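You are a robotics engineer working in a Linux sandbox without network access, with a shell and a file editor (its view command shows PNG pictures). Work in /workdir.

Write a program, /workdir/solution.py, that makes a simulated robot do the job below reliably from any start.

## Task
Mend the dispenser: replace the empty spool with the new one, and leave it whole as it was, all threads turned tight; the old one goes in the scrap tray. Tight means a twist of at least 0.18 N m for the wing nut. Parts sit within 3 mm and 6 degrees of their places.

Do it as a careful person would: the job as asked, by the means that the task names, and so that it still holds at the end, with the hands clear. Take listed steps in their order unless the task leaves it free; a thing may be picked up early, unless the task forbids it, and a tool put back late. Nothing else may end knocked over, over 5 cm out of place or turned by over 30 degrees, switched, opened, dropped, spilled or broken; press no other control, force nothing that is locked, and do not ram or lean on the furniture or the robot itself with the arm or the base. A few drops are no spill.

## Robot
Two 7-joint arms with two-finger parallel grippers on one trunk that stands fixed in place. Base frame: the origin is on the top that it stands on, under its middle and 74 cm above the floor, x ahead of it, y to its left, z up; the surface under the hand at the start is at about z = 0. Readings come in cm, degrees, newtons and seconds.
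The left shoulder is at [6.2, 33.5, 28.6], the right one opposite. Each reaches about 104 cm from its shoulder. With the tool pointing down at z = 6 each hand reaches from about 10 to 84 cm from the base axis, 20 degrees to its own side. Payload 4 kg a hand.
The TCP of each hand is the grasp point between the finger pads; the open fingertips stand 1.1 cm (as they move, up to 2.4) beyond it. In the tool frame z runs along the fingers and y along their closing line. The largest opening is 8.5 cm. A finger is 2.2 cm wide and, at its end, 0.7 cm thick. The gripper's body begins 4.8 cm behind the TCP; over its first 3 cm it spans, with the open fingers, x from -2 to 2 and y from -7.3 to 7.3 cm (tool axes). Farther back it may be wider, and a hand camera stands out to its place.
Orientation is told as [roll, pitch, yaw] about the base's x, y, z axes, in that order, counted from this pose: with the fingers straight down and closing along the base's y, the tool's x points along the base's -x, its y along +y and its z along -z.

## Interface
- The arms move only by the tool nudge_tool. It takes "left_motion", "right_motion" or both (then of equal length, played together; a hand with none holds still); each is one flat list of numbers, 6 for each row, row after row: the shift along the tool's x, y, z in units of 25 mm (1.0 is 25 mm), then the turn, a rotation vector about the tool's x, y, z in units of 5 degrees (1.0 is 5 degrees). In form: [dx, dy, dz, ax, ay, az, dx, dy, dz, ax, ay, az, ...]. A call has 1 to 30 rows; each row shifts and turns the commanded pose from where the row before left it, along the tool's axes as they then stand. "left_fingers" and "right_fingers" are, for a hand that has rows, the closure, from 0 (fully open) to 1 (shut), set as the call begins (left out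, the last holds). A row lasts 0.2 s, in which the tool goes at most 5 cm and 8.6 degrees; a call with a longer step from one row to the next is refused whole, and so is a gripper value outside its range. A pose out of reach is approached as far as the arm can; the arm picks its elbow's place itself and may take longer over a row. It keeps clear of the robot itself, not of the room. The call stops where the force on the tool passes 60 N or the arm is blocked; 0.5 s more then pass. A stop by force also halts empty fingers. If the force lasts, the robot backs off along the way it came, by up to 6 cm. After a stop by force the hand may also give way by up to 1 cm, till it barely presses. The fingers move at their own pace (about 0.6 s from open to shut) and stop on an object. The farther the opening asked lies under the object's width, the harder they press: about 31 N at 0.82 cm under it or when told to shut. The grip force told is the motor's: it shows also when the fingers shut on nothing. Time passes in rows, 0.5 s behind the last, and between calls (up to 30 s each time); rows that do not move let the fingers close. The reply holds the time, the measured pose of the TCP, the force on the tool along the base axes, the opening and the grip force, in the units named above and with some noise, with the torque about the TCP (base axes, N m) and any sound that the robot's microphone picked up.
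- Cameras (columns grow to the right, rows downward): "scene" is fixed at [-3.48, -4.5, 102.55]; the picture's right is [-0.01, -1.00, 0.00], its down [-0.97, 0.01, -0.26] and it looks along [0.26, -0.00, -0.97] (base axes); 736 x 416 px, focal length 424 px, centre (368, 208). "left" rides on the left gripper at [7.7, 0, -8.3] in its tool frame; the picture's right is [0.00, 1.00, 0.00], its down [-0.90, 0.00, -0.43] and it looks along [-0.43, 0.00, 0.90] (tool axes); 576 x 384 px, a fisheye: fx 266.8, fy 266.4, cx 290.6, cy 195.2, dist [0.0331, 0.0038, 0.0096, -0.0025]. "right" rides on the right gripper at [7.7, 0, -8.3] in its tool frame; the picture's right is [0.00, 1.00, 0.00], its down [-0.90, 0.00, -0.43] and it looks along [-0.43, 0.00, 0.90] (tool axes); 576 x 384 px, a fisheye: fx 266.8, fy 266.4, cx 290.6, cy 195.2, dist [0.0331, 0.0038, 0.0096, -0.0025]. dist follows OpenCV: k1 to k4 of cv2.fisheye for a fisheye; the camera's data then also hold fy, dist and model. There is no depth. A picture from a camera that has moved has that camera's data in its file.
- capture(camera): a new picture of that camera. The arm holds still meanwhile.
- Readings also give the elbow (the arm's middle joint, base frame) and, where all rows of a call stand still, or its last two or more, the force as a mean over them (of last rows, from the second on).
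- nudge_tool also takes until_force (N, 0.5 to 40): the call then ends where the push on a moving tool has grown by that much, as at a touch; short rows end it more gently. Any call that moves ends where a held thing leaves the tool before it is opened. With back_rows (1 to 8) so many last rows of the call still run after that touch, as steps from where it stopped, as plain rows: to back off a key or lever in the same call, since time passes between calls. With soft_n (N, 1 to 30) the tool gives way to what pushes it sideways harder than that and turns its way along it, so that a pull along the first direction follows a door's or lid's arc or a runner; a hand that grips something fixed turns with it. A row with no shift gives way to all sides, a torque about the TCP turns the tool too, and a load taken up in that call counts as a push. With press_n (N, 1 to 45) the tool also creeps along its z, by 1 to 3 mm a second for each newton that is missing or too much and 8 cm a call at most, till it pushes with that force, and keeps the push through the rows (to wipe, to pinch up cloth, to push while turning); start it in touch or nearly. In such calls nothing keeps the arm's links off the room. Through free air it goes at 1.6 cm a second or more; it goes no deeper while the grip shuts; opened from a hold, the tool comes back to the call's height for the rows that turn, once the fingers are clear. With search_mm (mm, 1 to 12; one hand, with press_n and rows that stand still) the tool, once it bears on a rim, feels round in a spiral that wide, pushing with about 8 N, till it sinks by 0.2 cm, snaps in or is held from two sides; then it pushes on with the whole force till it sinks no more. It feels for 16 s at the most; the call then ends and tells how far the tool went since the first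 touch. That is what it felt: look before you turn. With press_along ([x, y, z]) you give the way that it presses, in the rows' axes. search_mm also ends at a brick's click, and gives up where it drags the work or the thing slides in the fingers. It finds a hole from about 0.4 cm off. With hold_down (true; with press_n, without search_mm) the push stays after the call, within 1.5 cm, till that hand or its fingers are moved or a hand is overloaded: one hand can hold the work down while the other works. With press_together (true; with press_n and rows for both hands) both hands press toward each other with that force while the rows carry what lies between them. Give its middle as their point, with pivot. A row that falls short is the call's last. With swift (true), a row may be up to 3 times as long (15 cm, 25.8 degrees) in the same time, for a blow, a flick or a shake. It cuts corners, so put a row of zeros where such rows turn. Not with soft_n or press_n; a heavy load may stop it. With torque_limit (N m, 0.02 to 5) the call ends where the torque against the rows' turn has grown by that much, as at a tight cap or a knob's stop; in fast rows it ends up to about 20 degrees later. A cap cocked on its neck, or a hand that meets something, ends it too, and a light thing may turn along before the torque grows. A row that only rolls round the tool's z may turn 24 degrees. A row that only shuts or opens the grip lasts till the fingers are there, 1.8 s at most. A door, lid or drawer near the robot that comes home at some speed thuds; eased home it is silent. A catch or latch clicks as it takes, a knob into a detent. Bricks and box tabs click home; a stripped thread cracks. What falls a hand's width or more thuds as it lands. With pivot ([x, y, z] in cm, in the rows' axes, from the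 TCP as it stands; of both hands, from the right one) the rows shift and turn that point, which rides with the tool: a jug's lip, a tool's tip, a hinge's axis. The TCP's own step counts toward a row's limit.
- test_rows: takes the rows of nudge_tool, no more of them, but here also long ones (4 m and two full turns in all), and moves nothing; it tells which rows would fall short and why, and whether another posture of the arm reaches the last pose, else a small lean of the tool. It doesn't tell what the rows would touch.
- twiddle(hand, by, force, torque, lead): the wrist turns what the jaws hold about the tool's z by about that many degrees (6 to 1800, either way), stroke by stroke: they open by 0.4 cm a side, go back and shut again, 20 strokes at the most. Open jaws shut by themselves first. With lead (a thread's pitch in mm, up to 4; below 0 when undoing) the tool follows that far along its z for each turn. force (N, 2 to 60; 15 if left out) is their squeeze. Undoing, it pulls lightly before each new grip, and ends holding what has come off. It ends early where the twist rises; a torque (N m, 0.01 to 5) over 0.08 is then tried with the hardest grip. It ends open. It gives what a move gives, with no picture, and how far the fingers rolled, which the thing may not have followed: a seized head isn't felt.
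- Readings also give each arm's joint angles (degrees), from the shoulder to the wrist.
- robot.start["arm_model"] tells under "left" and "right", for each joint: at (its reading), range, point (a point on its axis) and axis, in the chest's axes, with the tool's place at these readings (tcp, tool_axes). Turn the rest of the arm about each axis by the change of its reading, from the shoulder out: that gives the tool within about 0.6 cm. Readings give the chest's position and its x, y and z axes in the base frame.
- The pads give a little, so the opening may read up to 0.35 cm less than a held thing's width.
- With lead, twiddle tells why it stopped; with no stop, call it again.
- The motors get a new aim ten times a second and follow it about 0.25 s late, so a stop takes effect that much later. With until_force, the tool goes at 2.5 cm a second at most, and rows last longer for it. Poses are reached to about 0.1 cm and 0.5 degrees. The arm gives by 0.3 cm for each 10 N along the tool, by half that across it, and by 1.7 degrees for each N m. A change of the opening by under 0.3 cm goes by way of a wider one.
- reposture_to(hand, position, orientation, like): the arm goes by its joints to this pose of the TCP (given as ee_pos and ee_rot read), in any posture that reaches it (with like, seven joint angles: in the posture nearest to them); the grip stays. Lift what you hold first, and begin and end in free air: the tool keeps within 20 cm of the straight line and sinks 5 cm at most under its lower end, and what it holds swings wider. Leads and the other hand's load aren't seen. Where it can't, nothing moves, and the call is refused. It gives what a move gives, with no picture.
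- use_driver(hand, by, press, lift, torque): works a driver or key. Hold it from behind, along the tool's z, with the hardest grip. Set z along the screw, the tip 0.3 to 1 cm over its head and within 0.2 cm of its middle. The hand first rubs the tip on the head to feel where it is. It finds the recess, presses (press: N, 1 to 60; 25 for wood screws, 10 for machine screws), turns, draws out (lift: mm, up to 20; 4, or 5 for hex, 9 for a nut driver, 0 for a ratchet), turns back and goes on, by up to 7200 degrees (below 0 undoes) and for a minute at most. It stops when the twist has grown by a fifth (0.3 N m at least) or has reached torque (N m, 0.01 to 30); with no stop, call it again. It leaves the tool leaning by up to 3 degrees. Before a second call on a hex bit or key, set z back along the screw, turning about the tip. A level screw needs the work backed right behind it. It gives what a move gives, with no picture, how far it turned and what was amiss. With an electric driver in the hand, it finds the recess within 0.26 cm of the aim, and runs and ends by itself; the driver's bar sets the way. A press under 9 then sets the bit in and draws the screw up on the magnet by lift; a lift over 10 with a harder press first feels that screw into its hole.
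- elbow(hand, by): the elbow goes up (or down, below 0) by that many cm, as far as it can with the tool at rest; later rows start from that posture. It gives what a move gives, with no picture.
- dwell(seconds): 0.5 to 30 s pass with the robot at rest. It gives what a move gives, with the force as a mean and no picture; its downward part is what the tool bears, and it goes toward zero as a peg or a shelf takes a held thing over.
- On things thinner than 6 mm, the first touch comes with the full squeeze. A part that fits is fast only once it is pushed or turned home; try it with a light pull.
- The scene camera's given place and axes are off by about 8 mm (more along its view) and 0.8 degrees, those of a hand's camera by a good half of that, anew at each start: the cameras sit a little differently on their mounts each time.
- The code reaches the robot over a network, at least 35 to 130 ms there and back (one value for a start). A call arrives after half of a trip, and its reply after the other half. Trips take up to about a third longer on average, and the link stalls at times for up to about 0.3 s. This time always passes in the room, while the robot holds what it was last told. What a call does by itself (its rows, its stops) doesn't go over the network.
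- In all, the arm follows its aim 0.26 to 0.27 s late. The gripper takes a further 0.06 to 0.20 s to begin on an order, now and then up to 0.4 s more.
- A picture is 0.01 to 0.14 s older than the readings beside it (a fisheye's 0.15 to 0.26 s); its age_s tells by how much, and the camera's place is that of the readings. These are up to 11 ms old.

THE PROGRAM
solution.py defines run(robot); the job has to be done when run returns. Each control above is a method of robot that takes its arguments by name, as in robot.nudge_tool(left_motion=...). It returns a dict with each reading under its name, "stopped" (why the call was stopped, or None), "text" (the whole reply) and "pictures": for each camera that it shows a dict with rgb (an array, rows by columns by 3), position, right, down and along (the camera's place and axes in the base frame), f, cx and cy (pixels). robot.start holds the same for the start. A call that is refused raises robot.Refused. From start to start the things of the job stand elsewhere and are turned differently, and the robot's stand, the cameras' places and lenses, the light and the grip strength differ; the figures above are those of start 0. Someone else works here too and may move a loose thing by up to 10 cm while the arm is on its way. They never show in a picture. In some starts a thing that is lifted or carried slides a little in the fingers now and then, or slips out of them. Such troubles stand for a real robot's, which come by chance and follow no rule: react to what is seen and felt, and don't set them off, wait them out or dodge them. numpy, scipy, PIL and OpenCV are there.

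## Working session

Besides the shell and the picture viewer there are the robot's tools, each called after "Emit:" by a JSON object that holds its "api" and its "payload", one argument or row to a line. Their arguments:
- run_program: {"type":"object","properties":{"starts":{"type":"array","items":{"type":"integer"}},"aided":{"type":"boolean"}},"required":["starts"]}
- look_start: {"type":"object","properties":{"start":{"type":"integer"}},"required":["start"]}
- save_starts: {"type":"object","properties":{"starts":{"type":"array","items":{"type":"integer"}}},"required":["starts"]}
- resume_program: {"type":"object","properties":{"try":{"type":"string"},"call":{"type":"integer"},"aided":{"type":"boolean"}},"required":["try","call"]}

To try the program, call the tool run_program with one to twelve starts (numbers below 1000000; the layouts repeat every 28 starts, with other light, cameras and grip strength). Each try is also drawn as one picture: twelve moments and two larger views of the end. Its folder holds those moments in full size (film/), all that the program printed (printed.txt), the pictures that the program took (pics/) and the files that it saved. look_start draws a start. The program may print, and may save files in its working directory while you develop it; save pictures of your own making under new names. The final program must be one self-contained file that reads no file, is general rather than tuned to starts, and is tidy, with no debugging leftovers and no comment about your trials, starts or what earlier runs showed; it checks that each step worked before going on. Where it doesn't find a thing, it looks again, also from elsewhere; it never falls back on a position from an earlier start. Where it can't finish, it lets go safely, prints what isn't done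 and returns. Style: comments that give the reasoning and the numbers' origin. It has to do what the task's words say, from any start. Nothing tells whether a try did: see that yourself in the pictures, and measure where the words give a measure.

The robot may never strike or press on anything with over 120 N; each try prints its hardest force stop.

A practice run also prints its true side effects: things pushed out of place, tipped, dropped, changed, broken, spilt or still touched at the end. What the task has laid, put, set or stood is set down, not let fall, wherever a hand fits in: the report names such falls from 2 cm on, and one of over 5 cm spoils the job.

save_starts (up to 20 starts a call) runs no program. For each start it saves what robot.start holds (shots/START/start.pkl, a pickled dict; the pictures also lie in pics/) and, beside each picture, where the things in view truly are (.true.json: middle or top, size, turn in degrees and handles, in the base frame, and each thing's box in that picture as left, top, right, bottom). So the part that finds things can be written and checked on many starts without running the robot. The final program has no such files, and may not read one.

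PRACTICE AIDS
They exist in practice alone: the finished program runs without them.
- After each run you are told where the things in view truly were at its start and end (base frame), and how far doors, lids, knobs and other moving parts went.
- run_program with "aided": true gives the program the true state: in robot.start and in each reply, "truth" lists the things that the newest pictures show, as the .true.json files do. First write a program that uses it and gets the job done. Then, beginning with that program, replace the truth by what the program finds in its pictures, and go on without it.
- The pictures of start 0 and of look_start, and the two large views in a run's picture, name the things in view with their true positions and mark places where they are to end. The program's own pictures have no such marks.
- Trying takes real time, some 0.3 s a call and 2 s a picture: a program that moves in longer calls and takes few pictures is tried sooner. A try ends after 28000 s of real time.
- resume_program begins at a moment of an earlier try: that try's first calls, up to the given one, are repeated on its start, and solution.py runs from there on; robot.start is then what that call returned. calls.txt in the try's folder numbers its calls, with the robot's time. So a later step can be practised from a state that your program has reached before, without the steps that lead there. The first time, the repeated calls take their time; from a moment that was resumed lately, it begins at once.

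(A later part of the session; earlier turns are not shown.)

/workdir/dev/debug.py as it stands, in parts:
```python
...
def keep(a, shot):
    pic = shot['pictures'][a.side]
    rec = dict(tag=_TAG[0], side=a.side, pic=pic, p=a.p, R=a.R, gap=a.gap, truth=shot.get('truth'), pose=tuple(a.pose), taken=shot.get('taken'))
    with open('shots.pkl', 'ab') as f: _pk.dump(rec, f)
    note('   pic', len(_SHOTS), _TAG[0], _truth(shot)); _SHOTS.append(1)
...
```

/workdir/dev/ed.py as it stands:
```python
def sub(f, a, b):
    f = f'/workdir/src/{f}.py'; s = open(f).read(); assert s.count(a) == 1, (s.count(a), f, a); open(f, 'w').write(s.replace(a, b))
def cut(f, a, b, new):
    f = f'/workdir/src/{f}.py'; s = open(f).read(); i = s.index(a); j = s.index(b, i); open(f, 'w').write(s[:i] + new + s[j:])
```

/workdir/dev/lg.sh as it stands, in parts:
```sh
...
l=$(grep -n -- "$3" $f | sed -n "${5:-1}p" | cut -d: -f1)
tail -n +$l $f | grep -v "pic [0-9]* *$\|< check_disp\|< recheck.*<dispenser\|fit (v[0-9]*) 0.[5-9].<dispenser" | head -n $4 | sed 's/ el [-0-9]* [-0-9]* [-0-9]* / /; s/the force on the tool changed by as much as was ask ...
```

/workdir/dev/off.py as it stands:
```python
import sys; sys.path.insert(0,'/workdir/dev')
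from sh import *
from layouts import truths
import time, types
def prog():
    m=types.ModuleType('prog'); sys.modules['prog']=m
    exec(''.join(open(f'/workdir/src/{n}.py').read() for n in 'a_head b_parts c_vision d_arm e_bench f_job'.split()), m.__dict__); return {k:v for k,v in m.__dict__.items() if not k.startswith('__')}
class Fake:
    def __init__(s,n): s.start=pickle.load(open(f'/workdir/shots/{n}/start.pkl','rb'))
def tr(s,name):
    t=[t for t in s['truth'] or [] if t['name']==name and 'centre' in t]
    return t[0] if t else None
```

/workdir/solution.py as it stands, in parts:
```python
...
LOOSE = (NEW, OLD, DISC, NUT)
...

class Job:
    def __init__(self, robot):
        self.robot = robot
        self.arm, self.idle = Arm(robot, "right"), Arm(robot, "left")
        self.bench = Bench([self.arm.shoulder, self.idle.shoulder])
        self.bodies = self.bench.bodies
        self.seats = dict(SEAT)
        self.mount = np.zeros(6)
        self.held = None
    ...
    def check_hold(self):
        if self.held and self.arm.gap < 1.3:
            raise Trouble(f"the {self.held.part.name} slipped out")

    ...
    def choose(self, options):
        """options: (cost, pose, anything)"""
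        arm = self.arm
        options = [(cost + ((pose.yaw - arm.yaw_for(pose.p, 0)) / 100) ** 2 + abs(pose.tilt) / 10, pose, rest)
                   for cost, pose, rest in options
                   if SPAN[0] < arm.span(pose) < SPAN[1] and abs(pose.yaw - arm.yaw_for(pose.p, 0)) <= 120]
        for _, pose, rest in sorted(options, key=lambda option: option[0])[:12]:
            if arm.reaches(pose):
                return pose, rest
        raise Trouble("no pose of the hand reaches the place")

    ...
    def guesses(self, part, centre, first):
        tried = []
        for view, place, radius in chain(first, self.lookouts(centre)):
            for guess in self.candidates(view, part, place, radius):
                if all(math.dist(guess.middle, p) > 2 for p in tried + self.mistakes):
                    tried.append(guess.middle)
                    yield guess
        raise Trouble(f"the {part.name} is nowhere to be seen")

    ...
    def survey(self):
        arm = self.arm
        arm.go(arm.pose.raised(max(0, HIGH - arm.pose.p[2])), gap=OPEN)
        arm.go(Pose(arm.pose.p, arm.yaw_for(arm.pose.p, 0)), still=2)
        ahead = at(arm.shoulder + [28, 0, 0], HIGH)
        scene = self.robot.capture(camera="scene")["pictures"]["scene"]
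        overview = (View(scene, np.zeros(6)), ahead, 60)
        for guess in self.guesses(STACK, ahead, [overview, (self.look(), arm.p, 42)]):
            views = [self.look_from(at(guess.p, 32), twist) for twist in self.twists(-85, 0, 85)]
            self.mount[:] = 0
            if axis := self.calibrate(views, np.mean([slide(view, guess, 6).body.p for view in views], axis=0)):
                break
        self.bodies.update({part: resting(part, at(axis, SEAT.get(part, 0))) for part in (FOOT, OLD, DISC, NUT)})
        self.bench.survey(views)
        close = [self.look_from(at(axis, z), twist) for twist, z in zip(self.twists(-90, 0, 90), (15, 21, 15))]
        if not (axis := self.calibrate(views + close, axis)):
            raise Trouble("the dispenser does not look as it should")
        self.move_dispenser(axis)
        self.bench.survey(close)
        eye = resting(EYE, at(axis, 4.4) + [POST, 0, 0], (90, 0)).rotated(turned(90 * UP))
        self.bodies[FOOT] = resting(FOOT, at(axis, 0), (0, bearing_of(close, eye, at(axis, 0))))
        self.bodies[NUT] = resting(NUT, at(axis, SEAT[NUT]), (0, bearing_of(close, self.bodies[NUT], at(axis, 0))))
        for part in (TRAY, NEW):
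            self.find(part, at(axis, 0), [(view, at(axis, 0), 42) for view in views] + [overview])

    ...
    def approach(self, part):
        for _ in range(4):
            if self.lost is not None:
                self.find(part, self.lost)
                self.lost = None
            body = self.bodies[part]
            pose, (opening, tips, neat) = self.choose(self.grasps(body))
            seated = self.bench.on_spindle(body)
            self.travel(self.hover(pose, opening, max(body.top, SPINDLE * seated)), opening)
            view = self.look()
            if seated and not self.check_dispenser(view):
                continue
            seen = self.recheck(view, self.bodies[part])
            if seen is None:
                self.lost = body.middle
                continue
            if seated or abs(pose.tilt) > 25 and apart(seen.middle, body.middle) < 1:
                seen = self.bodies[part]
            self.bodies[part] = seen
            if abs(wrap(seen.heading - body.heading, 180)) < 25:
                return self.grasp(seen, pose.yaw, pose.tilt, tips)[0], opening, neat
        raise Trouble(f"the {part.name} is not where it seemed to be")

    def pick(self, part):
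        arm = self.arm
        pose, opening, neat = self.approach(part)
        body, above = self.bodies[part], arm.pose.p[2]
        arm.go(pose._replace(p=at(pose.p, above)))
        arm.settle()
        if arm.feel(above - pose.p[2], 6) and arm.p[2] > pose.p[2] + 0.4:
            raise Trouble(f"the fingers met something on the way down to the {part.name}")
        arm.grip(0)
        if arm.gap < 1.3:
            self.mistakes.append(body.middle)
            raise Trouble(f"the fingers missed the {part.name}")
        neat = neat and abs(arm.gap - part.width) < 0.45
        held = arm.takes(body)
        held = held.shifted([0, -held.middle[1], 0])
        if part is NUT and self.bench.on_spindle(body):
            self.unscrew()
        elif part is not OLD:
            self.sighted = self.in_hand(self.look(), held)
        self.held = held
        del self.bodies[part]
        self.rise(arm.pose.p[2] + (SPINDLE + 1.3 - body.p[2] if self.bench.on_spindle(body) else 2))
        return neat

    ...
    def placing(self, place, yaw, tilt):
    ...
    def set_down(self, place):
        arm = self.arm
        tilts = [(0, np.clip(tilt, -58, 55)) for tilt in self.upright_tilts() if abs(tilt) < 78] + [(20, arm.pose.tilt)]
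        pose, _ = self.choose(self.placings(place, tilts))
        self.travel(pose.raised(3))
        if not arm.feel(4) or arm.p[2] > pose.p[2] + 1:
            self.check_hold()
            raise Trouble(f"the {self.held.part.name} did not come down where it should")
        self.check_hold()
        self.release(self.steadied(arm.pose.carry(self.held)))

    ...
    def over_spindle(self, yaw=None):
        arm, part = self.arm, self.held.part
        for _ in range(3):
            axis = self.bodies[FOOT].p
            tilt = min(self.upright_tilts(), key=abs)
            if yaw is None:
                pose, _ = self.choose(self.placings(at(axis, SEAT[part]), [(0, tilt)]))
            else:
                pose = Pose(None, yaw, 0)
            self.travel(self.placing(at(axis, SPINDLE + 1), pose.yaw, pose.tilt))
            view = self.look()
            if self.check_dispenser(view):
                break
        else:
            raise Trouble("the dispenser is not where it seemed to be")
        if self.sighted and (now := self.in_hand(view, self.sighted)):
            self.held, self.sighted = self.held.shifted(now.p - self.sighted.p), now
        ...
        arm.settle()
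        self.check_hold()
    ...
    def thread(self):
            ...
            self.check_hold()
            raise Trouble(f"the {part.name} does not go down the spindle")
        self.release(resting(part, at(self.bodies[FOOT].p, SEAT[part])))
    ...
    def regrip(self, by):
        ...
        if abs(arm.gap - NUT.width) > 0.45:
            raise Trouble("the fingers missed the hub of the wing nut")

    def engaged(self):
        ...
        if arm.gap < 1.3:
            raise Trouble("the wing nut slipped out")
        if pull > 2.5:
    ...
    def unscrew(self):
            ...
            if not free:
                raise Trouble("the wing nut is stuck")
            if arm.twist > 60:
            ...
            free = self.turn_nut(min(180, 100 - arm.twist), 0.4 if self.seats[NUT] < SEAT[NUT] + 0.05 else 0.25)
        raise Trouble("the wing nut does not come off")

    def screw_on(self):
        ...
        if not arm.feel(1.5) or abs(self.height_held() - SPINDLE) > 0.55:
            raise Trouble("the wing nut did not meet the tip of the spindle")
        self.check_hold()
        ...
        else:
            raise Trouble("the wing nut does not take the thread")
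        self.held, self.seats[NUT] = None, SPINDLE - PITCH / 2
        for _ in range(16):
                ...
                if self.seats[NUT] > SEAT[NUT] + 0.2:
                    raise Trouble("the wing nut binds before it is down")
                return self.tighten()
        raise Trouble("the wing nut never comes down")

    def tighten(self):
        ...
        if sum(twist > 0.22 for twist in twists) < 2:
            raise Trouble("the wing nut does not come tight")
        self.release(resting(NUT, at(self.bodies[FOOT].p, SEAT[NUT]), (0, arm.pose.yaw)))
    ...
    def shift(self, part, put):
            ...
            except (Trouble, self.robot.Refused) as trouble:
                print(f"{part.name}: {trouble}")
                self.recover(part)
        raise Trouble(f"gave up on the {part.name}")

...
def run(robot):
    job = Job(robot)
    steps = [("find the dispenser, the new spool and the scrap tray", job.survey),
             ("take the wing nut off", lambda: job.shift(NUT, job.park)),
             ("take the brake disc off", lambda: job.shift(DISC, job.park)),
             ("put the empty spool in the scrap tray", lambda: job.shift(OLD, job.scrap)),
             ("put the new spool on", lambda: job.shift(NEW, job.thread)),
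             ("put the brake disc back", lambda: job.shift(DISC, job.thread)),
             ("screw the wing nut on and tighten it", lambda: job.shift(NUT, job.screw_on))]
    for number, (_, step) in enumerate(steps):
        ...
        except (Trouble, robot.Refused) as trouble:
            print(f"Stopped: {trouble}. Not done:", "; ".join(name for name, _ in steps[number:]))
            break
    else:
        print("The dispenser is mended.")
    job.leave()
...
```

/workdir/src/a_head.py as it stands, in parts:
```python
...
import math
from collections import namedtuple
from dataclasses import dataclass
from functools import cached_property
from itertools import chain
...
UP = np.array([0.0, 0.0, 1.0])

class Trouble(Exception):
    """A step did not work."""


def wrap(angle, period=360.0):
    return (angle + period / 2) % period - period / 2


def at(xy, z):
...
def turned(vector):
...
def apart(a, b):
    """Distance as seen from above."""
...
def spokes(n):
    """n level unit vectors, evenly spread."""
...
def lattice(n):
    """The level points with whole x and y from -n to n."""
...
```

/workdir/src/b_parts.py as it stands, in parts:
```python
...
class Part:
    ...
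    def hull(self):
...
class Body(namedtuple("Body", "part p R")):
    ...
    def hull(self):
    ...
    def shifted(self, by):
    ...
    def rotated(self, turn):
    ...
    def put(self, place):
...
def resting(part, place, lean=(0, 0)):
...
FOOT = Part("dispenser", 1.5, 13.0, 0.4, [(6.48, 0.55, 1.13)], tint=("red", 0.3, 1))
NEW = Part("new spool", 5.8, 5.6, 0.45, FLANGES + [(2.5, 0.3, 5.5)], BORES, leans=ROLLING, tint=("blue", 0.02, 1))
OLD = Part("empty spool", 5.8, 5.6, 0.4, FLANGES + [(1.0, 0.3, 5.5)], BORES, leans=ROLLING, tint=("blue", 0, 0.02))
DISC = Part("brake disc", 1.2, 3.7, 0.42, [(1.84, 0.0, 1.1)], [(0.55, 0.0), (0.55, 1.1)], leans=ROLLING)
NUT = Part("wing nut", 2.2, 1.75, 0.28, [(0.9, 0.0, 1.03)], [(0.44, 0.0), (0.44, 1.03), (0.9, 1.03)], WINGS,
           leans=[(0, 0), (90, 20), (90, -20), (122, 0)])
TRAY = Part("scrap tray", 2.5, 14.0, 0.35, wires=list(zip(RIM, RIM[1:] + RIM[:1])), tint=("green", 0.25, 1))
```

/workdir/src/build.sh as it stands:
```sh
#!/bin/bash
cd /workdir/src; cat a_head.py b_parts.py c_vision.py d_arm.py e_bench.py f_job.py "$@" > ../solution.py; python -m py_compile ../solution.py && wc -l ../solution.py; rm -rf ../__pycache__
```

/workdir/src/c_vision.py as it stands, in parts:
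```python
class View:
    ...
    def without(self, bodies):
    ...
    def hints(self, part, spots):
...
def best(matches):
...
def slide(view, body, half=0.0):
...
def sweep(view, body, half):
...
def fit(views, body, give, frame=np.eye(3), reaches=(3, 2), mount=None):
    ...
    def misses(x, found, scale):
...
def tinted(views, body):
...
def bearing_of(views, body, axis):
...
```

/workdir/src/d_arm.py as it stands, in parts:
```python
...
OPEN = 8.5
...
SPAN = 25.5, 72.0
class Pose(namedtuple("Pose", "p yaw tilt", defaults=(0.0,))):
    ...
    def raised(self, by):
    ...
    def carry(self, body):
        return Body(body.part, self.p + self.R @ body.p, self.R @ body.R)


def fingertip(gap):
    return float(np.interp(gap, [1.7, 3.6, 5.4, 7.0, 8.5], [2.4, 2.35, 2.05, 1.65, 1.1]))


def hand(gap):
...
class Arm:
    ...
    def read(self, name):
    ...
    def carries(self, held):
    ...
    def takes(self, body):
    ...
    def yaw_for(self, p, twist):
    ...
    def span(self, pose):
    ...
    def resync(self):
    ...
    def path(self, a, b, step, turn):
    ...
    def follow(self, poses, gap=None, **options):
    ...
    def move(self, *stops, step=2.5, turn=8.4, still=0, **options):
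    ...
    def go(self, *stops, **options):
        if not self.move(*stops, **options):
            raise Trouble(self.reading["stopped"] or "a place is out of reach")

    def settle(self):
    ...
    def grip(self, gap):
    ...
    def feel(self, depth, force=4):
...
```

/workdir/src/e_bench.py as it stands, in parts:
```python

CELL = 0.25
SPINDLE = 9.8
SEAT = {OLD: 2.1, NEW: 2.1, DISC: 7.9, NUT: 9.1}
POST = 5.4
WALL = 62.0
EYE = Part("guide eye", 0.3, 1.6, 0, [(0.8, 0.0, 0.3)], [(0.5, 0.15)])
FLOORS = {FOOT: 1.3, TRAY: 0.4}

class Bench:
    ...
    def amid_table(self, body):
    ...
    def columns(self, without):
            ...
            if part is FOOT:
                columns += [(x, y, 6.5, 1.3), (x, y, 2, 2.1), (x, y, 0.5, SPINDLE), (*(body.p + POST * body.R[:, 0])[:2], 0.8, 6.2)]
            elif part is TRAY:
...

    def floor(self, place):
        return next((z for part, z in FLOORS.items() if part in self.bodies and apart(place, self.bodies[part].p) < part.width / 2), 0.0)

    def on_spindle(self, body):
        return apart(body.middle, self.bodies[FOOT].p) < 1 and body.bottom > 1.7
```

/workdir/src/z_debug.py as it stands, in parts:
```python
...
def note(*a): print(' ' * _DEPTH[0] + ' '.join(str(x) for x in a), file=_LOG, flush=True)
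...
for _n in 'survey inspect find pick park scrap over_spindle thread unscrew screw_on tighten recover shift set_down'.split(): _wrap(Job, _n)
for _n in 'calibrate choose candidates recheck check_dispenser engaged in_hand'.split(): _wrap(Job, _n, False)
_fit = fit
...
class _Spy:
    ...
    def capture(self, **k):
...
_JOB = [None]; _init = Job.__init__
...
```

```bash
cd /workdir; cp -r src src_023; python - <<'E'
import sys; sys.path.insert(0,'dev')
from ed import *
sub('a_head','''class Trouble(Exception):
    """A step did not work."""
''','''class Trouble(Exception):
    """A step did not work."""


class OutOfReach(Trouble):
    """The arm fell short of a pose without touching anything."""
''')
sub('a_head','from collections import namedtuple\n','from collections import namedtuple\nfrom contextlib import suppress\n')
sub('d_arm','''            raise Trouble(self.reading["stopped"] or "a place is out of reach")''',
'''            stop = self.reading["stopped"]
            raise Trouble(stop) if stop else OutOfReach("a place is out of reach")''')
sub('e_bench','FLOORS = {FOOT: 1.3, TRAY: 0.4}','FLOORS = {FOOT: 1.55, TRAY: 0.4}')
sub('e_bench','(x, y, 6.5, 1.3)','(x, y, 6.5, FLOORS[FOOT])')
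cut('e_bench','    def floor(self','    def on_spindle','''    def floors(self, spots, part):
        z = np.zeros(len(spots))
        for other, body in self.bodies.items():
            if part in LOOSE and other not in (part, NUT) and body.lean < 20:
                over = np.linalg.norm((spots - body.middle)[:, :2], axis=1) < other.width / 2
                z = np.maximum(z, over * FLOORS.get(other, body.top))
        return z

''')
sub('e_bench','CELL = 0.25\n','CELL = 0.25\nLOOSE = (NEW, OLD, DISC, NUT)\n')
E
cat > src/f_job.py <<'E'


HIGH = 38.0
PITCH = 0.125
NUT_GRIP = 2.75
EMPTY = 0.7
TAKE_TILTS = (0, 8, 16, 24, 35, 45, -8, -16, -24)
PUT_TILTS = np.arange(-58, 46)


def righting(held, tilts=PUT_TILTS):
    """How far a body, given in the tool's frame, leans at each of these tilts of the hand."""
    up = -np.sin(np.radians(tilts)) * held.R[0, 2] - np.cos(np.radians(tilts)) * held.R[2, 2]
    return np.degrees(np.arccos(np.clip(up if held.part is NUT else abs(up), -1, 1)))


def opening_for(held):
    return np.clip(2 * np.abs(held.hull[:, 1]).max() + 1.6, 4.2, OPEN)


def grasp(body, yaw, tilt):
    part, R = body.part, Pose(None, yaw, tilt).R
    lying = body.lean > 20
    along_wings, _, along_axis = np.abs(R[:, 1] @ body.R) > 0.7
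    if part is NUT:
        level, width = (1.55, 4.4) if along_wings else (0.55, part.width)
    elif lying or part is DISC:
        level, width = part.height / 2, part.height if along_axis else 2 * part.drums[-1][0]
    else:
        level, width = 5.1, part.width
    tip = fingertip(width)
    p = body.p + level * body.R[:, 2] + (1.1 - tip) * R[:, 2]
    lowest = p[2] + tip * R[2, 2] - 1.1 * abs(R[2, 0])
    p[2] += max(0, body.bottom + (0.05 if lying else 0.3) - lowest)
    return Pose(p, yaw, tilt), not lying and width < part.width + 0.1


class Job:
    def __init__(self, robot):
        self.robot = robot
        self.arm, self.idle = Arm(robot, "right"), Arm(robot, "left")
        self.bench = Bench([self.arm.shoulder, self.idle.shoulder])
        self.bodies = self.bench.bodies
        self.seats = dict(SEAT)
        self.mount = np.zeros(6)
        self.held = None
        self.neat = False
        self.lost = None
        self.misses = []

    # Moving

    def shape(self, gap):
        points = hand(gap).reshape(-1, 3)
        return points if self.held is None else np.vstack([points, self.held.hull])

    def crowding(self, pose, held):
        blocks = pose.p + hand(opening_for(held)) @ pose.R.T
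        room = self.bench.room(blocks.reshape(-1, 3), held.part, pose.carry(held).bottom)
        return np.sum(np.maximum(1.5 - np.r_[room, blocks[4:, :, 2].ravel()], 0) ** 2)

    def cleared(self, pose, shape):
        while pose.p[2] < HIGH and (self.arm.span(pose) < SPAN[0] or self.bench.room(pose.p + shape @ pose.R.T).min() < 1.2):
            pose = pose.raised(0.5)
        return pose

    def make_way(self, place):
        idle = self.idle
        y = min(place[1] + 38, idle.shoulder[1] + 30)
        if idle.p[1] < y - 4:
            across = max(y - idle.shoulder[1], -28)
            aside = at(idle.shoulder + [math.sqrt(35**2 - across**2), across, 0], HIGH)
            idle.go(idle.pose._replace(p=at(idle.p, HIGH)), Pose(aside, idle.yaw_for(aside, idle.twist)), step=3.6)

    def travel(self, goal, gap=None):
        self.make_way(goal.p)
        arm, shape = self.arm, self.shape(max(self.arm.gap, gap or 0))
        way = [self.cleared(pose, shape) for pose in (arm.pose, *arm.path(arm.pose, goal, 2.0 if self.held else 3.0, 8.4))]
        heights = maximum_filter1d([pose.p[2] for pose in way], 3)
        stops = [pose._replace(p=at(pose.p, z)) for pose, z in zip(way, heights)]
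        arm.go(*stops, way[-1], step=2.4 if self.held else 3.6, still=2, gap=gap)
        self.check_hold()

    def rise(self, z):
        self.arm.go(self.arm.pose.raised(max(0, z - self.arm.pose.p[2])), step=0.5, until_force=8)
        self.check_hold()

    def check_hold(self):
        if self.held and self.arm.gap < EMPTY:
            raise Trouble(f"the {self.held.part.name} slipped out")

    def yaws(self, place):
        return [self.arm.yaw_for(place, twist) for twist in range(-110, 111, 10)]

    def choose(self, options):
        """options: (cost, pose, anything)"""
        arm, ranked, failed = self.arm, [], []
        for cost, pose, rest in options:
            twist = pose.yaw - arm.yaw_for(pose.p, 0)
            if SPAN[0] < arm.span(pose) < SPAN[1] and abs(twist) <= 120:
                ranked.append((cost + (twist / 100) ** 2 + abs(pose.tilt) / 10, pose, rest))
        for _, pose, rest in sorted(ranked, key=lambda option: option[0]):
            if all(abs(pose.yaw - yaw) > 12 or abs(pose.tilt - tilt) > 7 for _, yaw, tilt in failed):
                if arm.reaches(pose):
                    return pose, rest
                failed.append(pose)
        raise Trouble("no pose of the hand reaches the place")

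    # Looking

    def look(self):
        arm = self.arm
        picture = self.robot.capture(camera=arm.side)["pictures"][arm.side]
        view = View(picture, self.mount, arm.p + hand(arm.gap)[:6] @ arm.R.T)
        return view.without([arm.carries(self.held)]) if self.held else view

    def look_from(self, place, twist):
        arm = self.arm
        gap, tilt = (None, arm.pose.tilt) if self.held else (OPEN, 0)
        wish = arm.yaw_for(place, twist)
        poses = [self.cleared(Pose(place, wish + by, tilt), self.shape(gap or arm.gap))
                 for by in (0, -20, 20, -40, 40) if abs(twist + by) <= 110]
        with suppress(OutOfReach):
            self.travel(min(poses, key=lambda pose: pose.p[2] + abs(pose.yaw - wish) / 5), gap)
        return self.look()

    def twists(self, *twists):
        return twists if self.arm.twist < 0 else twists[::-1]

    def in_reach(self, place):
        return 10 < apart(place, self.arm.shoulder) < 70 and -12 < place[0] < WALL - 12 and apart(place, (0, 0)) > 10

    def unmixed(self, views, part, floor):
        others = [body for other, body in self.bodies.items() if other in LOOSE and other is not part and body.top > floor + 0.5]
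        return [view.without(others) for view in views]

    def could_be(self, part, spots):
        if part in (OLD, DISC, NUT):
            return self.bench.room(spots, part) > 0.4
        return np.ones(len(spots), bool)

    def matches(self, view, part, tiles, half):
        if part in LOOSE:
            axis = self.bodies[FOOT].p
            if any(apart(tile, axis) < 1.5 * half for tile in tiles):
                yield sweep(view, resting(part, at(axis, self.seats[part])), 0.3)
        views = {}
        for tile in tiles:
            spots = at(tile, 0) + half / 7 * lattice(7)
            floors = self.bench.floors(spots, part)
            for floor in np.unique(floors):
                if floor not in views:
                    views[floor], = self.unmixed([view], part, floor)
                middles = spots[floors == floor] + (floor + part.height / 2) * UP
                middles = middles[self.could_be(part, middles)]
                if len(middles) and views[floor].hints(part, middles):
                    for lean in part.leans:
                        match = sweep(views[floor], resting(part, at(tile, floor), lean), half)
                        if cdist(middles[:, :2], [match.body.middle[:2]]).min() < 1:
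                            yield match

    def candidates(self, views, part, centre, radius):
        tiles = [tile for tile in at(centre, 0) + 6 * lattice(radius // 6) if apart(tile, centre) < radius + 3 and self.in_reach(tile)]
        ranked = [(score - 0.2 * apart(body.middle, centre) / radius, body)
                  for view in views for score, body in self.matches(view, part, tiles, 3.2)
                  if score > 0.6 * part.least and self.plausible([view], body)]
        return [body for _, body in sorted(ranked, key=lambda entry: -entry[0])]

    def plausible(self, views, body):
        if not tinted(views, body):
            return False
        if body.part is STACK or self.bench.on_spindle(body):
            return True
        return self.bench.amid_table(body) and self.could_be(body.part, body.middle[None])[0]

    def inspect(self, guess):
        part = guess.part
        views = [self.look_from(at(guess.middle, guess.top + 3 + part.width), twist) for twist in self.twists(-75, 0, 75)]
        starts = sorted((match for view in views for match in self.matches(view, part, [guess.middle], 4)), key=lambda match: -match.score)
        give = [0.5, 0.5, 0.4, 6, 6, 10] if part in LOOSE else [1, 1, 0, 0, 0, 5]
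        fits = [fit(self.unmixed(views, part, body.bottom), body, give, reaches=(4, 3, 2)) for _, body in starts[:8]]
        fits = [match for match in fits if match.score >= part.least and self.plausible(views, match.body)]
        if not fits:
            return None
        self.bodies[part] = self.steadied(best(fits).body)
        self.bench.survey(views)
        return self.bodies[part]

    def steadied(self, body):
        if body.lean > 90 and body.part is not NUT:
            body = body.rotated(turned(180 * body.R[:, 0]))
        if body.lean > 12:
            return body
        floor = self.seats[body.part] if self.bench.on_spindle(body) else self.bench.floors(body.middle[None], body.part)[0]
        z = floor if abs(body.p[2] - floor) < 0.6 else body.p[2]
        return resting(body.part, at(body.middle, z), (0, body.heading))

    def lookouts(self, centre):
        places = [at(centre, 18), at(centre, 32)] + [at(centre + r * way, 20) for r in (12, 28) for way in spokes(6)]
        for place in filter(self.in_reach, places):
            views = [self.look_from(place, twist) for twist in self.twists(-85, 85)]
            if FOOT in self.bodies:
                self.bench.survey(views)
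            yield views, place, place[2] + 6

    def guesses(self, part, centre, first):
        tried = []
        for views, place, radius in chain(first, self.lookouts(centre)):
            enough = len(tried) + 3
            for guess in self.candidates(views, part, place, radius):
                missed = sum(math.dist(guess.middle, p) < 2 for p in self.misses)
                if len(tried) < enough and missed < 2 and all(math.dist(guess.middle, p) > 3 for p in tried):
                    tried.append(guess.middle)
                    yield guess
        raise Trouble(f"the {part.name} is nowhere to be seen")

    def find(self, part, centre, first=()):
        return next(filter(None, map(self.inspect, self.guesses(part, centre, first))))

    def recheck(self, view, body):
        score, seen = best([slide(view, body, 1.2), sweep(view, body, 1.2)])
        score, seen = fit([view], seen, [0.4, 0.4, 0, 0, 0, 8])
        return seen if score >= body.part.least and tinted([view], seen) else None

    # Survey

    def survey(self):
        arm = self.arm
        arm.go(arm.pose.raised(max(0, HIGH - arm.pose.p[2])), gap=OPEN)
        arm.go(Pose(arm.pose.p, arm.yaw_for(arm.pose.p, 0)), still=2)
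        ahead = at(arm.shoulder + [28, 0, 0], HIGH)
        scene = self.robot.capture(camera="scene")["pictures"]["scene"]
        overview = ([View(scene, np.zeros(6))], ahead, 60)
        for guess in self.guesses(STACK, ahead, [overview, ([self.look()], arm.p, 42)]):
            views = [self.look_from(at(guess.p, 32), twist) for twist in self.twists(-85, 0, 85)]
            self.mount[:] = 0
            if axis := self.calibrate(views, np.mean([slide(view, guess, 6).body.p for view in views], axis=0)):
                break
        self.bodies.update({part: resting(part, at(axis, SEAT.get(part, 0))) for part in (FOOT, OLD, DISC, NUT)})
        self.bench.survey(views)
        close = [self.look_from(at(axis, z), twist) for twist, z in zip(self.twists(-90, 0, 90), (15, 21, 15))]
        if not (axis := self.calibrate(views + close, axis)):
            raise Trouble("the dispenser does not look as it should")
        self.move_dispenser(axis)
        self.bench.survey(close)
        eye = resting(EYE, at(axis, 4.4) + [POST, 0, 0], (90, 0)).rotated(turned(90 * UP))
        self.bodies[FOOT] = resting(FOOT, at(axis, 0), (0, bearing_of(close, eye, at(axis, 0))))
        self.bodies[NUT] = resting(NUT, at(axis, SEAT[NUT]), (0, bearing_of(close, self.bodies[NUT], at(axis, 0))))
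        for part in (TRAY, NEW):
            self.find(part, at(axis, 0), [(views, at(axis, 0), 42), overview])

    def calibrate(self, views, axis):
        for model, reaches in ((FOOT, (16, 8, 4)), (STACK, (4, 3, 2))):
            score, body = fit(views, resting(model, at(axis, 0)), [1, 1, 0, 0, 0, 0], reaches=reaches, mount=self.mount)
            axis = tuple(body.p[:2])
        return axis if score >= STACK.least and tinted(views, body) else None

    def move_dispenser(self, place):
        by = at(place, 0) - self.bodies[FOOT].p
        for part in [part for part, body in self.bodies.items() if part is FOOT or self.bench.on_spindle(body)]:
            self.bodies[part] = self.bodies[part].shifted(by)

    def check_dispenser(self, view):
        was = self.bodies[FOOT]
        seen = self.recheck(view, was)
        now = seen or self.find(FOOT, was.p)
        self.bodies[FOOT] = was
        if apart(now.p, was.p) > 0.12:
            self.move_dispenser(now.p)
        return seen is not None

    # Taking

    def grasps(self, body):
        part, lying = body.part, body.lean > 20
        for yaw, skew in self.headings(body):
            for tilt in TAKE_TILTS:
                pose, square = grasp(body, yaw, tilt)
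                held = pose.take(body)
                neat = square and abs(skew) < 20 and abs(tilt) <= (0 if part is NUT else 24) and self.delivers(held, tilt)
                cost = self.crowding(pose, held) + (skew / 10) ** 2 + 6 * (not neat)
                if lying:
                    cost += max(0, righting(held).min() - 20) / 4 + 12 * (abs(tilt) > 24)
                yield cost, pose, neat

    def headings(self, body):
        if body.lean < 20 and body.part is not NUT:
            return [(yaw, 0) for yaw in self.yaws(body.middle)]
        x, y, _ = body.R[:, 0 if body.lean < 20 else 2]
        heading, middle = math.degrees(math.atan2(y, x)), self.arm.yaw_for(body.middle, 0)
        return [(middle + wrap(heading + quarter + skew - middle), skew) for quarter in range(0, 360, 90) for skew in (0, -15, 15, -30, 30)]

    def delivers(self, held, tilt):
        part = held.part
        goal = at(self.bodies[TRAY].p, FLOORS[TRAY]) if part is OLD else at(self.bodies[FOOT].p, SEAT[part])
        return part is NUT or self.arm.span(placing(held, goal, self.arm.yaw_for(goal, 0), tilt)) > SPAN[0] + 1

    def approach(self, part):
        for _ in range(4):
            if self.lost is not None:
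                self.find(part, self.lost)
                self.lost = None
            body = self.bodies[part]
            pose, neat = self.choose(self.grasps(body))
            seated, opening = self.bench.on_spindle(body), opening_for(pose.take(body))
            self.travel(hover(pose, opening, max(body.top, SPINDLE * seated)), opening)
            view = self.look()
            if seated and not self.check_dispenser(view):
                continue
            seen = self.recheck(view, self.bodies[part])
            if seen is None:
                self.lost = body.middle
                continue
            if seated or abs(pose.tilt) > 25 and apart(seen.middle, body.middle) < 1:
                seen = self.bodies[part]
            self.bodies[part] = seen
            if abs(wrap(seen.heading - body.heading, 180)) < 25:
                return grasp(seen, pose.yaw, pose.tilt)[0], neat
        raise Trouble(f"the {part.name} is not where it seemed to be")

    def pick(self, part):
        arm = self.arm
        pose, neat = self.approach(part)
        body, above = self.bodies[part], arm.pose.p[2]
        arm.go(pose._replace(p=at(pose.p, above)))
        arm.settle()
        self.misses.append(body.middle)
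        if arm.feel(above - pose.p[2], 6) and arm.p[2] > pose.p[2] + 0.4:
            raise Trouble(f"the fingers met something on the way down to the {part.name}")
        arm.grip(0)
        if arm.gap < EMPTY:
            raise Trouble(f"the fingers missed the {part.name}")
        self.misses.pop()
        self.neat = neat and abs(arm.gap - part.width) < 0.45
        held = arm.takes(body)
        if part is NUT and self.bench.on_spindle(body):
            self.unscrew()
        self.held = held.shifted([0, -held.middle[1], 0])
        del self.bodies[part]
        self.rise(arm.pose.p[2] + (SPINDLE + 1.3 - body.p[2] if self.bench.on_spindle(body) else 2))

    # Putting

    def placings(self, place, tilts):
        for tilt, lean in zip(tilts, righting(self.held, tilts)):
            for yaw in self.yaws(place):
                pose = placing(self.held, place, yaw, tilt)
                yield lean / 2 + self.crowding(pose, self.held), pose, None

    def upright_tilt(self):
        return PUT_TILTS[righting(self.held).argmin()]

    def release(self, body):
        arm, opening = self.arm, max(opening_for(self.held), min(OPEN, self.arm.gap + 1.6))
        arm.grip(opening)
        self.held, self.bodies[body.part] = None, body
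        self.rise(hover(arm.pose, opening, max(body.top, SPINDLE * self.bench.on_spindle(body))).p[2])
        arm.go(arm.pose, still=1)
        seen = self.neat and self.recheck(self.look(), body) or self.inspect(body)
        if not seen:
            raise Trouble(f"the {body.part.name} is not where it was put")
        return seen

    def set_down(self, place):
        arm = self.arm
        pose, _ = self.choose(self.placings(place, [self.upright_tilt(), *PUT_TILTS[::8]]))
        self.travel(pose.raised(3))
        touched = arm.feel(arm.pose.p[2] - pose.p[2] + (1 if self.neat else 2))
        self.check_hold()
        if not touched or arm.p[2] > pose.p[2] + (1 if self.neat else 2.5):
            raise Trouble(f"the {self.held.part.name} did not come down where it should")
        body = self.steadied(arm.carries(self.held))
        self.neat = self.neat and body.lean < 1
        return self.release(body)

    def park(self):
        axis = self.bodies[FOOT].p
        spots = np.vstack([axis + r * spokes(36) for r in (13, 16, 19, 22, 26)])
        spots = spots[[27 < apart(spot, self.arm.shoulder) < 60 for spot in spots]]
        merit = np.minimum(self.bench.room(spots), 9) - 0.1 * np.linalg.norm(spots - axis, axis=1)
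        self.set_down(spots[merit.argmax()])

    def scrap(self):
        tray = self.bodies[TRAY]
        tray = self.bodies[TRAY] = self.recheck(self.look_from(at(tray.p, 16), 0), tray) or self.find(TRAY, tray.p)
        seen = self.set_down(at(tray.p, FLOORS[TRAY]))
        if apart(seen.middle, tray.p) > 6:
            raise Trouble("the empty spool is not in the tray")

    def over_spindle(self, yaw=None, offset=0):
        arm, part = self.arm, self.held.part
        for _ in range(3):
            axis = self.bodies[FOOT].p
            if yaw is None:
                pose, _ = self.choose(self.placings(at(axis, SEAT[part]), [self.upright_tilt()]))
            else:
                pose = Pose(None, yaw, 0)
            self.travel(placing(self.held, at(axis, SPINDLE + 1), pose.yaw, pose.tilt))
            if self.check_dispenser(self.look()):
                break
        else:
            raise Trouble("the dispenser is not where it seemed to be")
        arm.go(placing(self.held, at(self.bodies[FOOT].p, SPINDLE + 0.9) + offset, pose.yaw, pose.tilt))
        arm.settle()
        self.check_hold()

    def height_held(self):
        return self.arm.carries(self.held).p[2]

    def thread(self):
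        arm, part = self.arm, self.held.part
        self.over_spindle()
        for _ in range(2):
            if self.height_held() > SEAT[part] + 0.9:
                arm.follow([arm.pose] * 3, press_n=8, search_mm=5, press_along=[float(v) for v in -arm.R[2]])
                self.check_hold()
        touched = arm.feel(1.2)
        self.check_hold()
        if not touched or abs(self.height_held() - SEAT[part]) > 0.9:
            raise Trouble(f"the {part.name} does not go down the spindle")
        if not self.bench.on_spindle(self.release(resting(part, at(self.bodies[FOOT].p, SEAT[part])))):
            raise Trouble(f"the {part.name} is not on the spindle")

    # The thread

    def nut_pose(self, by):
        level = np.clip(self.seats[NUT] + PITCH * by / 360, SEAT[NUT], SPINDLE)
        return Pose(at(self.bodies[FOOT].p, level + NUT_GRIP), self.arm.pose.yaw + by)

    def turn_nut(self, by, limit):
        arm, before = self.arm, self.arm.pose.yaw
        free = arm.move(self.nut_pose(by), torque_limit=limit)
        self.seats[NUT] = np.clip(self.seats[NUT] + PITCH * (arm.pose.yaw - before) / 360, SEAT[NUT], SPINDLE)
        return free

    def regrip(self, by):
        arm = self.arm
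        arm.grip(5.6)
        arm.go(self.nut_pose(0)._replace(yaw=arm.pose.yaw + by), turn=12)
        arm.settle()
        arm.grip(0)
        if abs(arm.gap - NUT.width) > 0.45:
            raise Trouble("the fingers missed the hub of the wing nut")

    def engaged(self):
        arm, pose = self.arm, self.arm.pose
        for step in range(1, 7):
            arm.move(pose.raised(0.15 * step), still=3)
            if arm.gap < EMPTY:
                raise Trouble("the wing nut slipped out")
            if arm.read("force")[2] < -3:
                arm.go(arm.pose.raised(-0.15))
                return True
        return False

    def unscrew(self):
        arm, free = self.arm, True
        for _ in range(18):
            if (self.seats[NUT] > SPINDLE - 0.1 or not free) and not self.engaged():
                self.seats[NUT] = SPINDLE
                return
            if not free:
                raise Trouble("the wing nut is stuck")
            if arm.twist > 60:
                self.regrip(-180)
            free = self.turn_nut(min(180, 100 - arm.twist), 0.4 if self.seats[NUT] < SEAT[NUT] + 0.05 else 0.25)
        raise Trouble("the wing nut does not come off")

    def screw_on(self):
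        arm = self.arm
        for offset in (0, *(0.2 * spokes(4))):
            self.over_spindle(arm.yaw_for(self.bodies[FOOT].p, 90), offset)
            touched = arm.feel(1.8)
            self.check_hold()
            if not touched or abs(self.height_held() - SPINDLE) > 0.8:
                raise Trouble("the wing nut did not meet the tip of the spindle")
            arm.go(arm.pose._replace(yaw=arm.pose.yaw - 180), press_n=5, torque_limit=0.25)
            if self.engaged():
                break
        else:
            raise Trouble("the wing nut does not take the thread")
        held, self.held, self.seats[NUT] = self.held, None, SPINDLE - PITCH / 2
        for _ in range(16):
            self.regrip(180)
            if not self.turn_nut(-180, 0.14):
                break
        else:
            raise Trouble("the wing nut never comes down")
        if self.seats[NUT] > SEAT[NUT] + 0.2:
            raise Trouble("the wing nut binds before it is down")
        self.tighten()
        self.held = held
        if not self.bench.on_spindle(self.release(resting(NUT, at(self.bodies[FOOT].p, SEAT[NUT]), (0, arm.pose.yaw)))):
            raise Trouble("the wing nut is not on the spindle")

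    def tighten(self):
        arm = self.arm
        self.seats[NUT] = SEAT[NUT]
        if arm.twist < -40:
            self.regrip(180)
        twists = []
        while len(twists) < 14 and sum(twist > 0.3 for twist in twists) < 2:
            arm.go(self.nut_pose(-5))
            twists.append(arm.read("torque")[2])
        if sum(twist > 0.22 for twist in twists) < 2:
            raise Trouble("the wing nut does not come tight")

    # The whole

    def recover(self, part):
        arm = self.arm
        arm.resync()
        self.neat = False
        if self.held and arm.gap > EMPTY and arm.read("force")[2] > -5 and arm.move(arm.pose.raised(3), step=0.5, until_force=8):
            return
        if self.lost is None:
            self.lost = at(arm.p, 0)
        self.held = None
        self.bodies.pop(part, None)
        if arm.gap > EMPTY:
            arm.grip(np.clip(arm.gap + 1.6, 5.6, OPEN))
        arm.move(arm.pose.raised(5), step=0.5, until_force=8)

    def shift(self, part, put):
        self.misses = []
        for _ in range(12):
            try:
                if not self.held:
                    self.pick(part)
                if self.neat or put in (self.park, self.scrap):
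                    return put()
                self.park()
            except (Trouble, self.robot.Refused) as trouble:
                print(f"{part.name}: {trouble}")
                self.recover(part)
        raise Trouble(f"gave up on the {part.name}")

    def leave(self):
        arm = self.arm
        if self.held:
            with suppress(Trouble, self.robot.Refused):
                self.park()
        if self.held:
            arm.feel(arm.pose.p[2])
            arm.grip(OPEN)
        arm.move(arm.pose.raised(max(0, 30 - arm.pose.p[2])))


STACK = Part("dispenser", 10.2, 13.0, 0.4, FOOT.drums + [(r, low + SEAT[part], high + SEAT[part]) for part in (OLD, DISC) for r, low, high in part.drums],
             [(0.44, 10.13), (0.9, 10.13)], tint=("red", 0.2, 1))


def run(robot):
    job = Job(robot)
    steps = [("find the dispenser, the new spool and the scrap tray", job.survey),
             ("take the wing nut off", lambda: job.shift(NUT, job.park)),
             ("take the brake disc off", lambda: job.shift(DISC, job.park)),
             ("put the empty spool in the scrap tray", lambda: job.shift(OLD, job.scrap)),
             ("put the new spool on", lambda: job.shift(NEW, job.thread)),
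             ("put the brake disc back", lambda: job.shift(DISC, job.thread)),
             ("screw the wing nut on and tighten it", lambda: job.shift(NUT, job.screw_on))]
    for number, (_, step) in enumerate(steps):
        try:
            step()
        except (Trouble, robot.Refused) as trouble:
            print(f"Stopped: {trouble}. Not done:", "; ".join(name for name, _ in steps[number:]))
            break
    else:
        print("The dispenser is mended.")
    job.leave()
E
python - <<'E'
import sys; sys.path.insert(0,'/workdir/dev')
from ed import *
sub('d_arm','''        return Body(body.part, self.p + self.R @ body.p, self.R @ body.R)


def fingertip''','''        return Body(body.part, self.p + self.R @ body.p, self.R @ body.R)

    def take(self, body):
        return Body(body.part, self.R.T @ (body.p - self.p), self.R.T @ body.R)


def fingertip''')
sub('f_job','''class Job:''','''def placing(held, place, yaw, tilt):
    pose = Pose(np.zeros(3), yaw, tilt)
    body = pose.carry(held)
    return pose._replace(p=body.put(place).p - body.p)


def hover(pose, gap, top):
    lowest = (pose.p + hand(gap)[:2].reshape(-1, 3) @ pose.R.T)[:, 2].min()
    return pose.raised(top + 1.5 - lowest)


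class Job:''')
sub('z_debug',"check_dispenser engaged in_hand'","check_dispenser engaged release'")
E
```

```text
(no output)
```

```bash
cd /workdir; python - <<'E'
import sys; sys.path.insert(0,'/workdir/dev')
from ed import *
sub('f_job','arm, opening = self.arm, max(opening_for(self.held), min(OPEN, self.arm.gap + 1.6))','arm, opening = self.arm, opening_for(self.arm.takes(body))')
sub('f_job','held, self.held, self.seats[NUT] = self.held, None, SPINDLE - PITCH / 2','self.held, self.seats[NUT] = None, SPINDLE - PITCH / 2')
sub('f_job','        self.held = held\n        if not self.bench','        if not self.bench')
sub('f_job','''        if arm.gap > EMPTY:
            arm.grip(np.clip(arm.gap + 1.6, 5.6, OPEN))
''','''        arm.grip(min(OPEN, arm.gap + 2.5))
''')
E
cat > src/z_fault.py <<'E'

# fault injection for testing the recovery (development only)
_RNG = np.random.default_rng(START + _SEED); _F = dict(budget=None, held=None, left=0)
_shift = Job.shift
def _shift2(self, part, put):
    _F['left'] = int(_RNG.random() < _PROB.get(part, 0)); return _shift(self, part, put)
Job.shift = _shift2
_nudge = _Spy.nudge_tool
def _nudge2(self, **k):
    j = _JOB[0]
    if j and j.held and 'right_motion' in k and _F['left'] and not {'press_n', 'torque_limit'} & set(k):
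        if _F['held'] is not j.held: _F['held'] = j.held; _F['budget'] = _RNG.uniform(1, 32)
        rows = np.reshape(k['right_motion'], (-1, 6)); cum = np.cumsum(2.5 * np.linalg.norm(rows[:, :3], axis=1))
        if cum[-1] > _F['budget']:
            n = int(np.argmax(cum > _F['budget'])) + 1; _F['left'] = 0
            _nudge(self, **dict(k, right_motion=k['right_motion'][:6 * n]))
            note('FAULT', j.held.part.name)
            g = j.arm.gap
            _nudge(self, right_motion=[0.0] * 12, right_fingers=max(0, 1 - (g + 3) / OPEN))
            r = dict(_nudge(self, right_motion=[0.0] * 18, right_fingers=1.0)); r['stopped'] = 'INJECTED drop'
            return r
        _F['budget'] -= cum[-1]
    return _nudge(self, **k)
_Spy.nudge_tool = _nudge2
E
cat > src/z_p.py <<'E'

_SEED = 0; _PROB = {NUT: 0.8, DISC: 0.5, OLD: 0.7, NEW: 0.7}
E
src/build.sh z_debug.py; cp solution.py /tmp/s.py; python - <<'E'
import sys; sys.path.insert(0,'/workdir/dev')
from off import *
globals().update(prog())
print(righting(Pose(np.zeros(3),0,16).take(resting(NUT,np.zeros(3),(90,20)).rotated(turned(90*UP)))).min())
print(righting(Pose(np.zeros(3),0,-16).take(resting(NUT,np.zeros(3),(90,20)).rotated(turned(90*UP)))).min())
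print(righting(Pose(np.zeros(3),0,16).take(resting(NEW,np.zeros(3),(90,0)).rotated(turned(90*UP)))).min())
print(PUT_TILTS[::8])
E
```

```text
1233 ../solution.py
61.0
28.999999999999996
15.999999999999972
[-58 -50 -42 -34 -26 -18 -10  -2   6  14  22  30  38]
```

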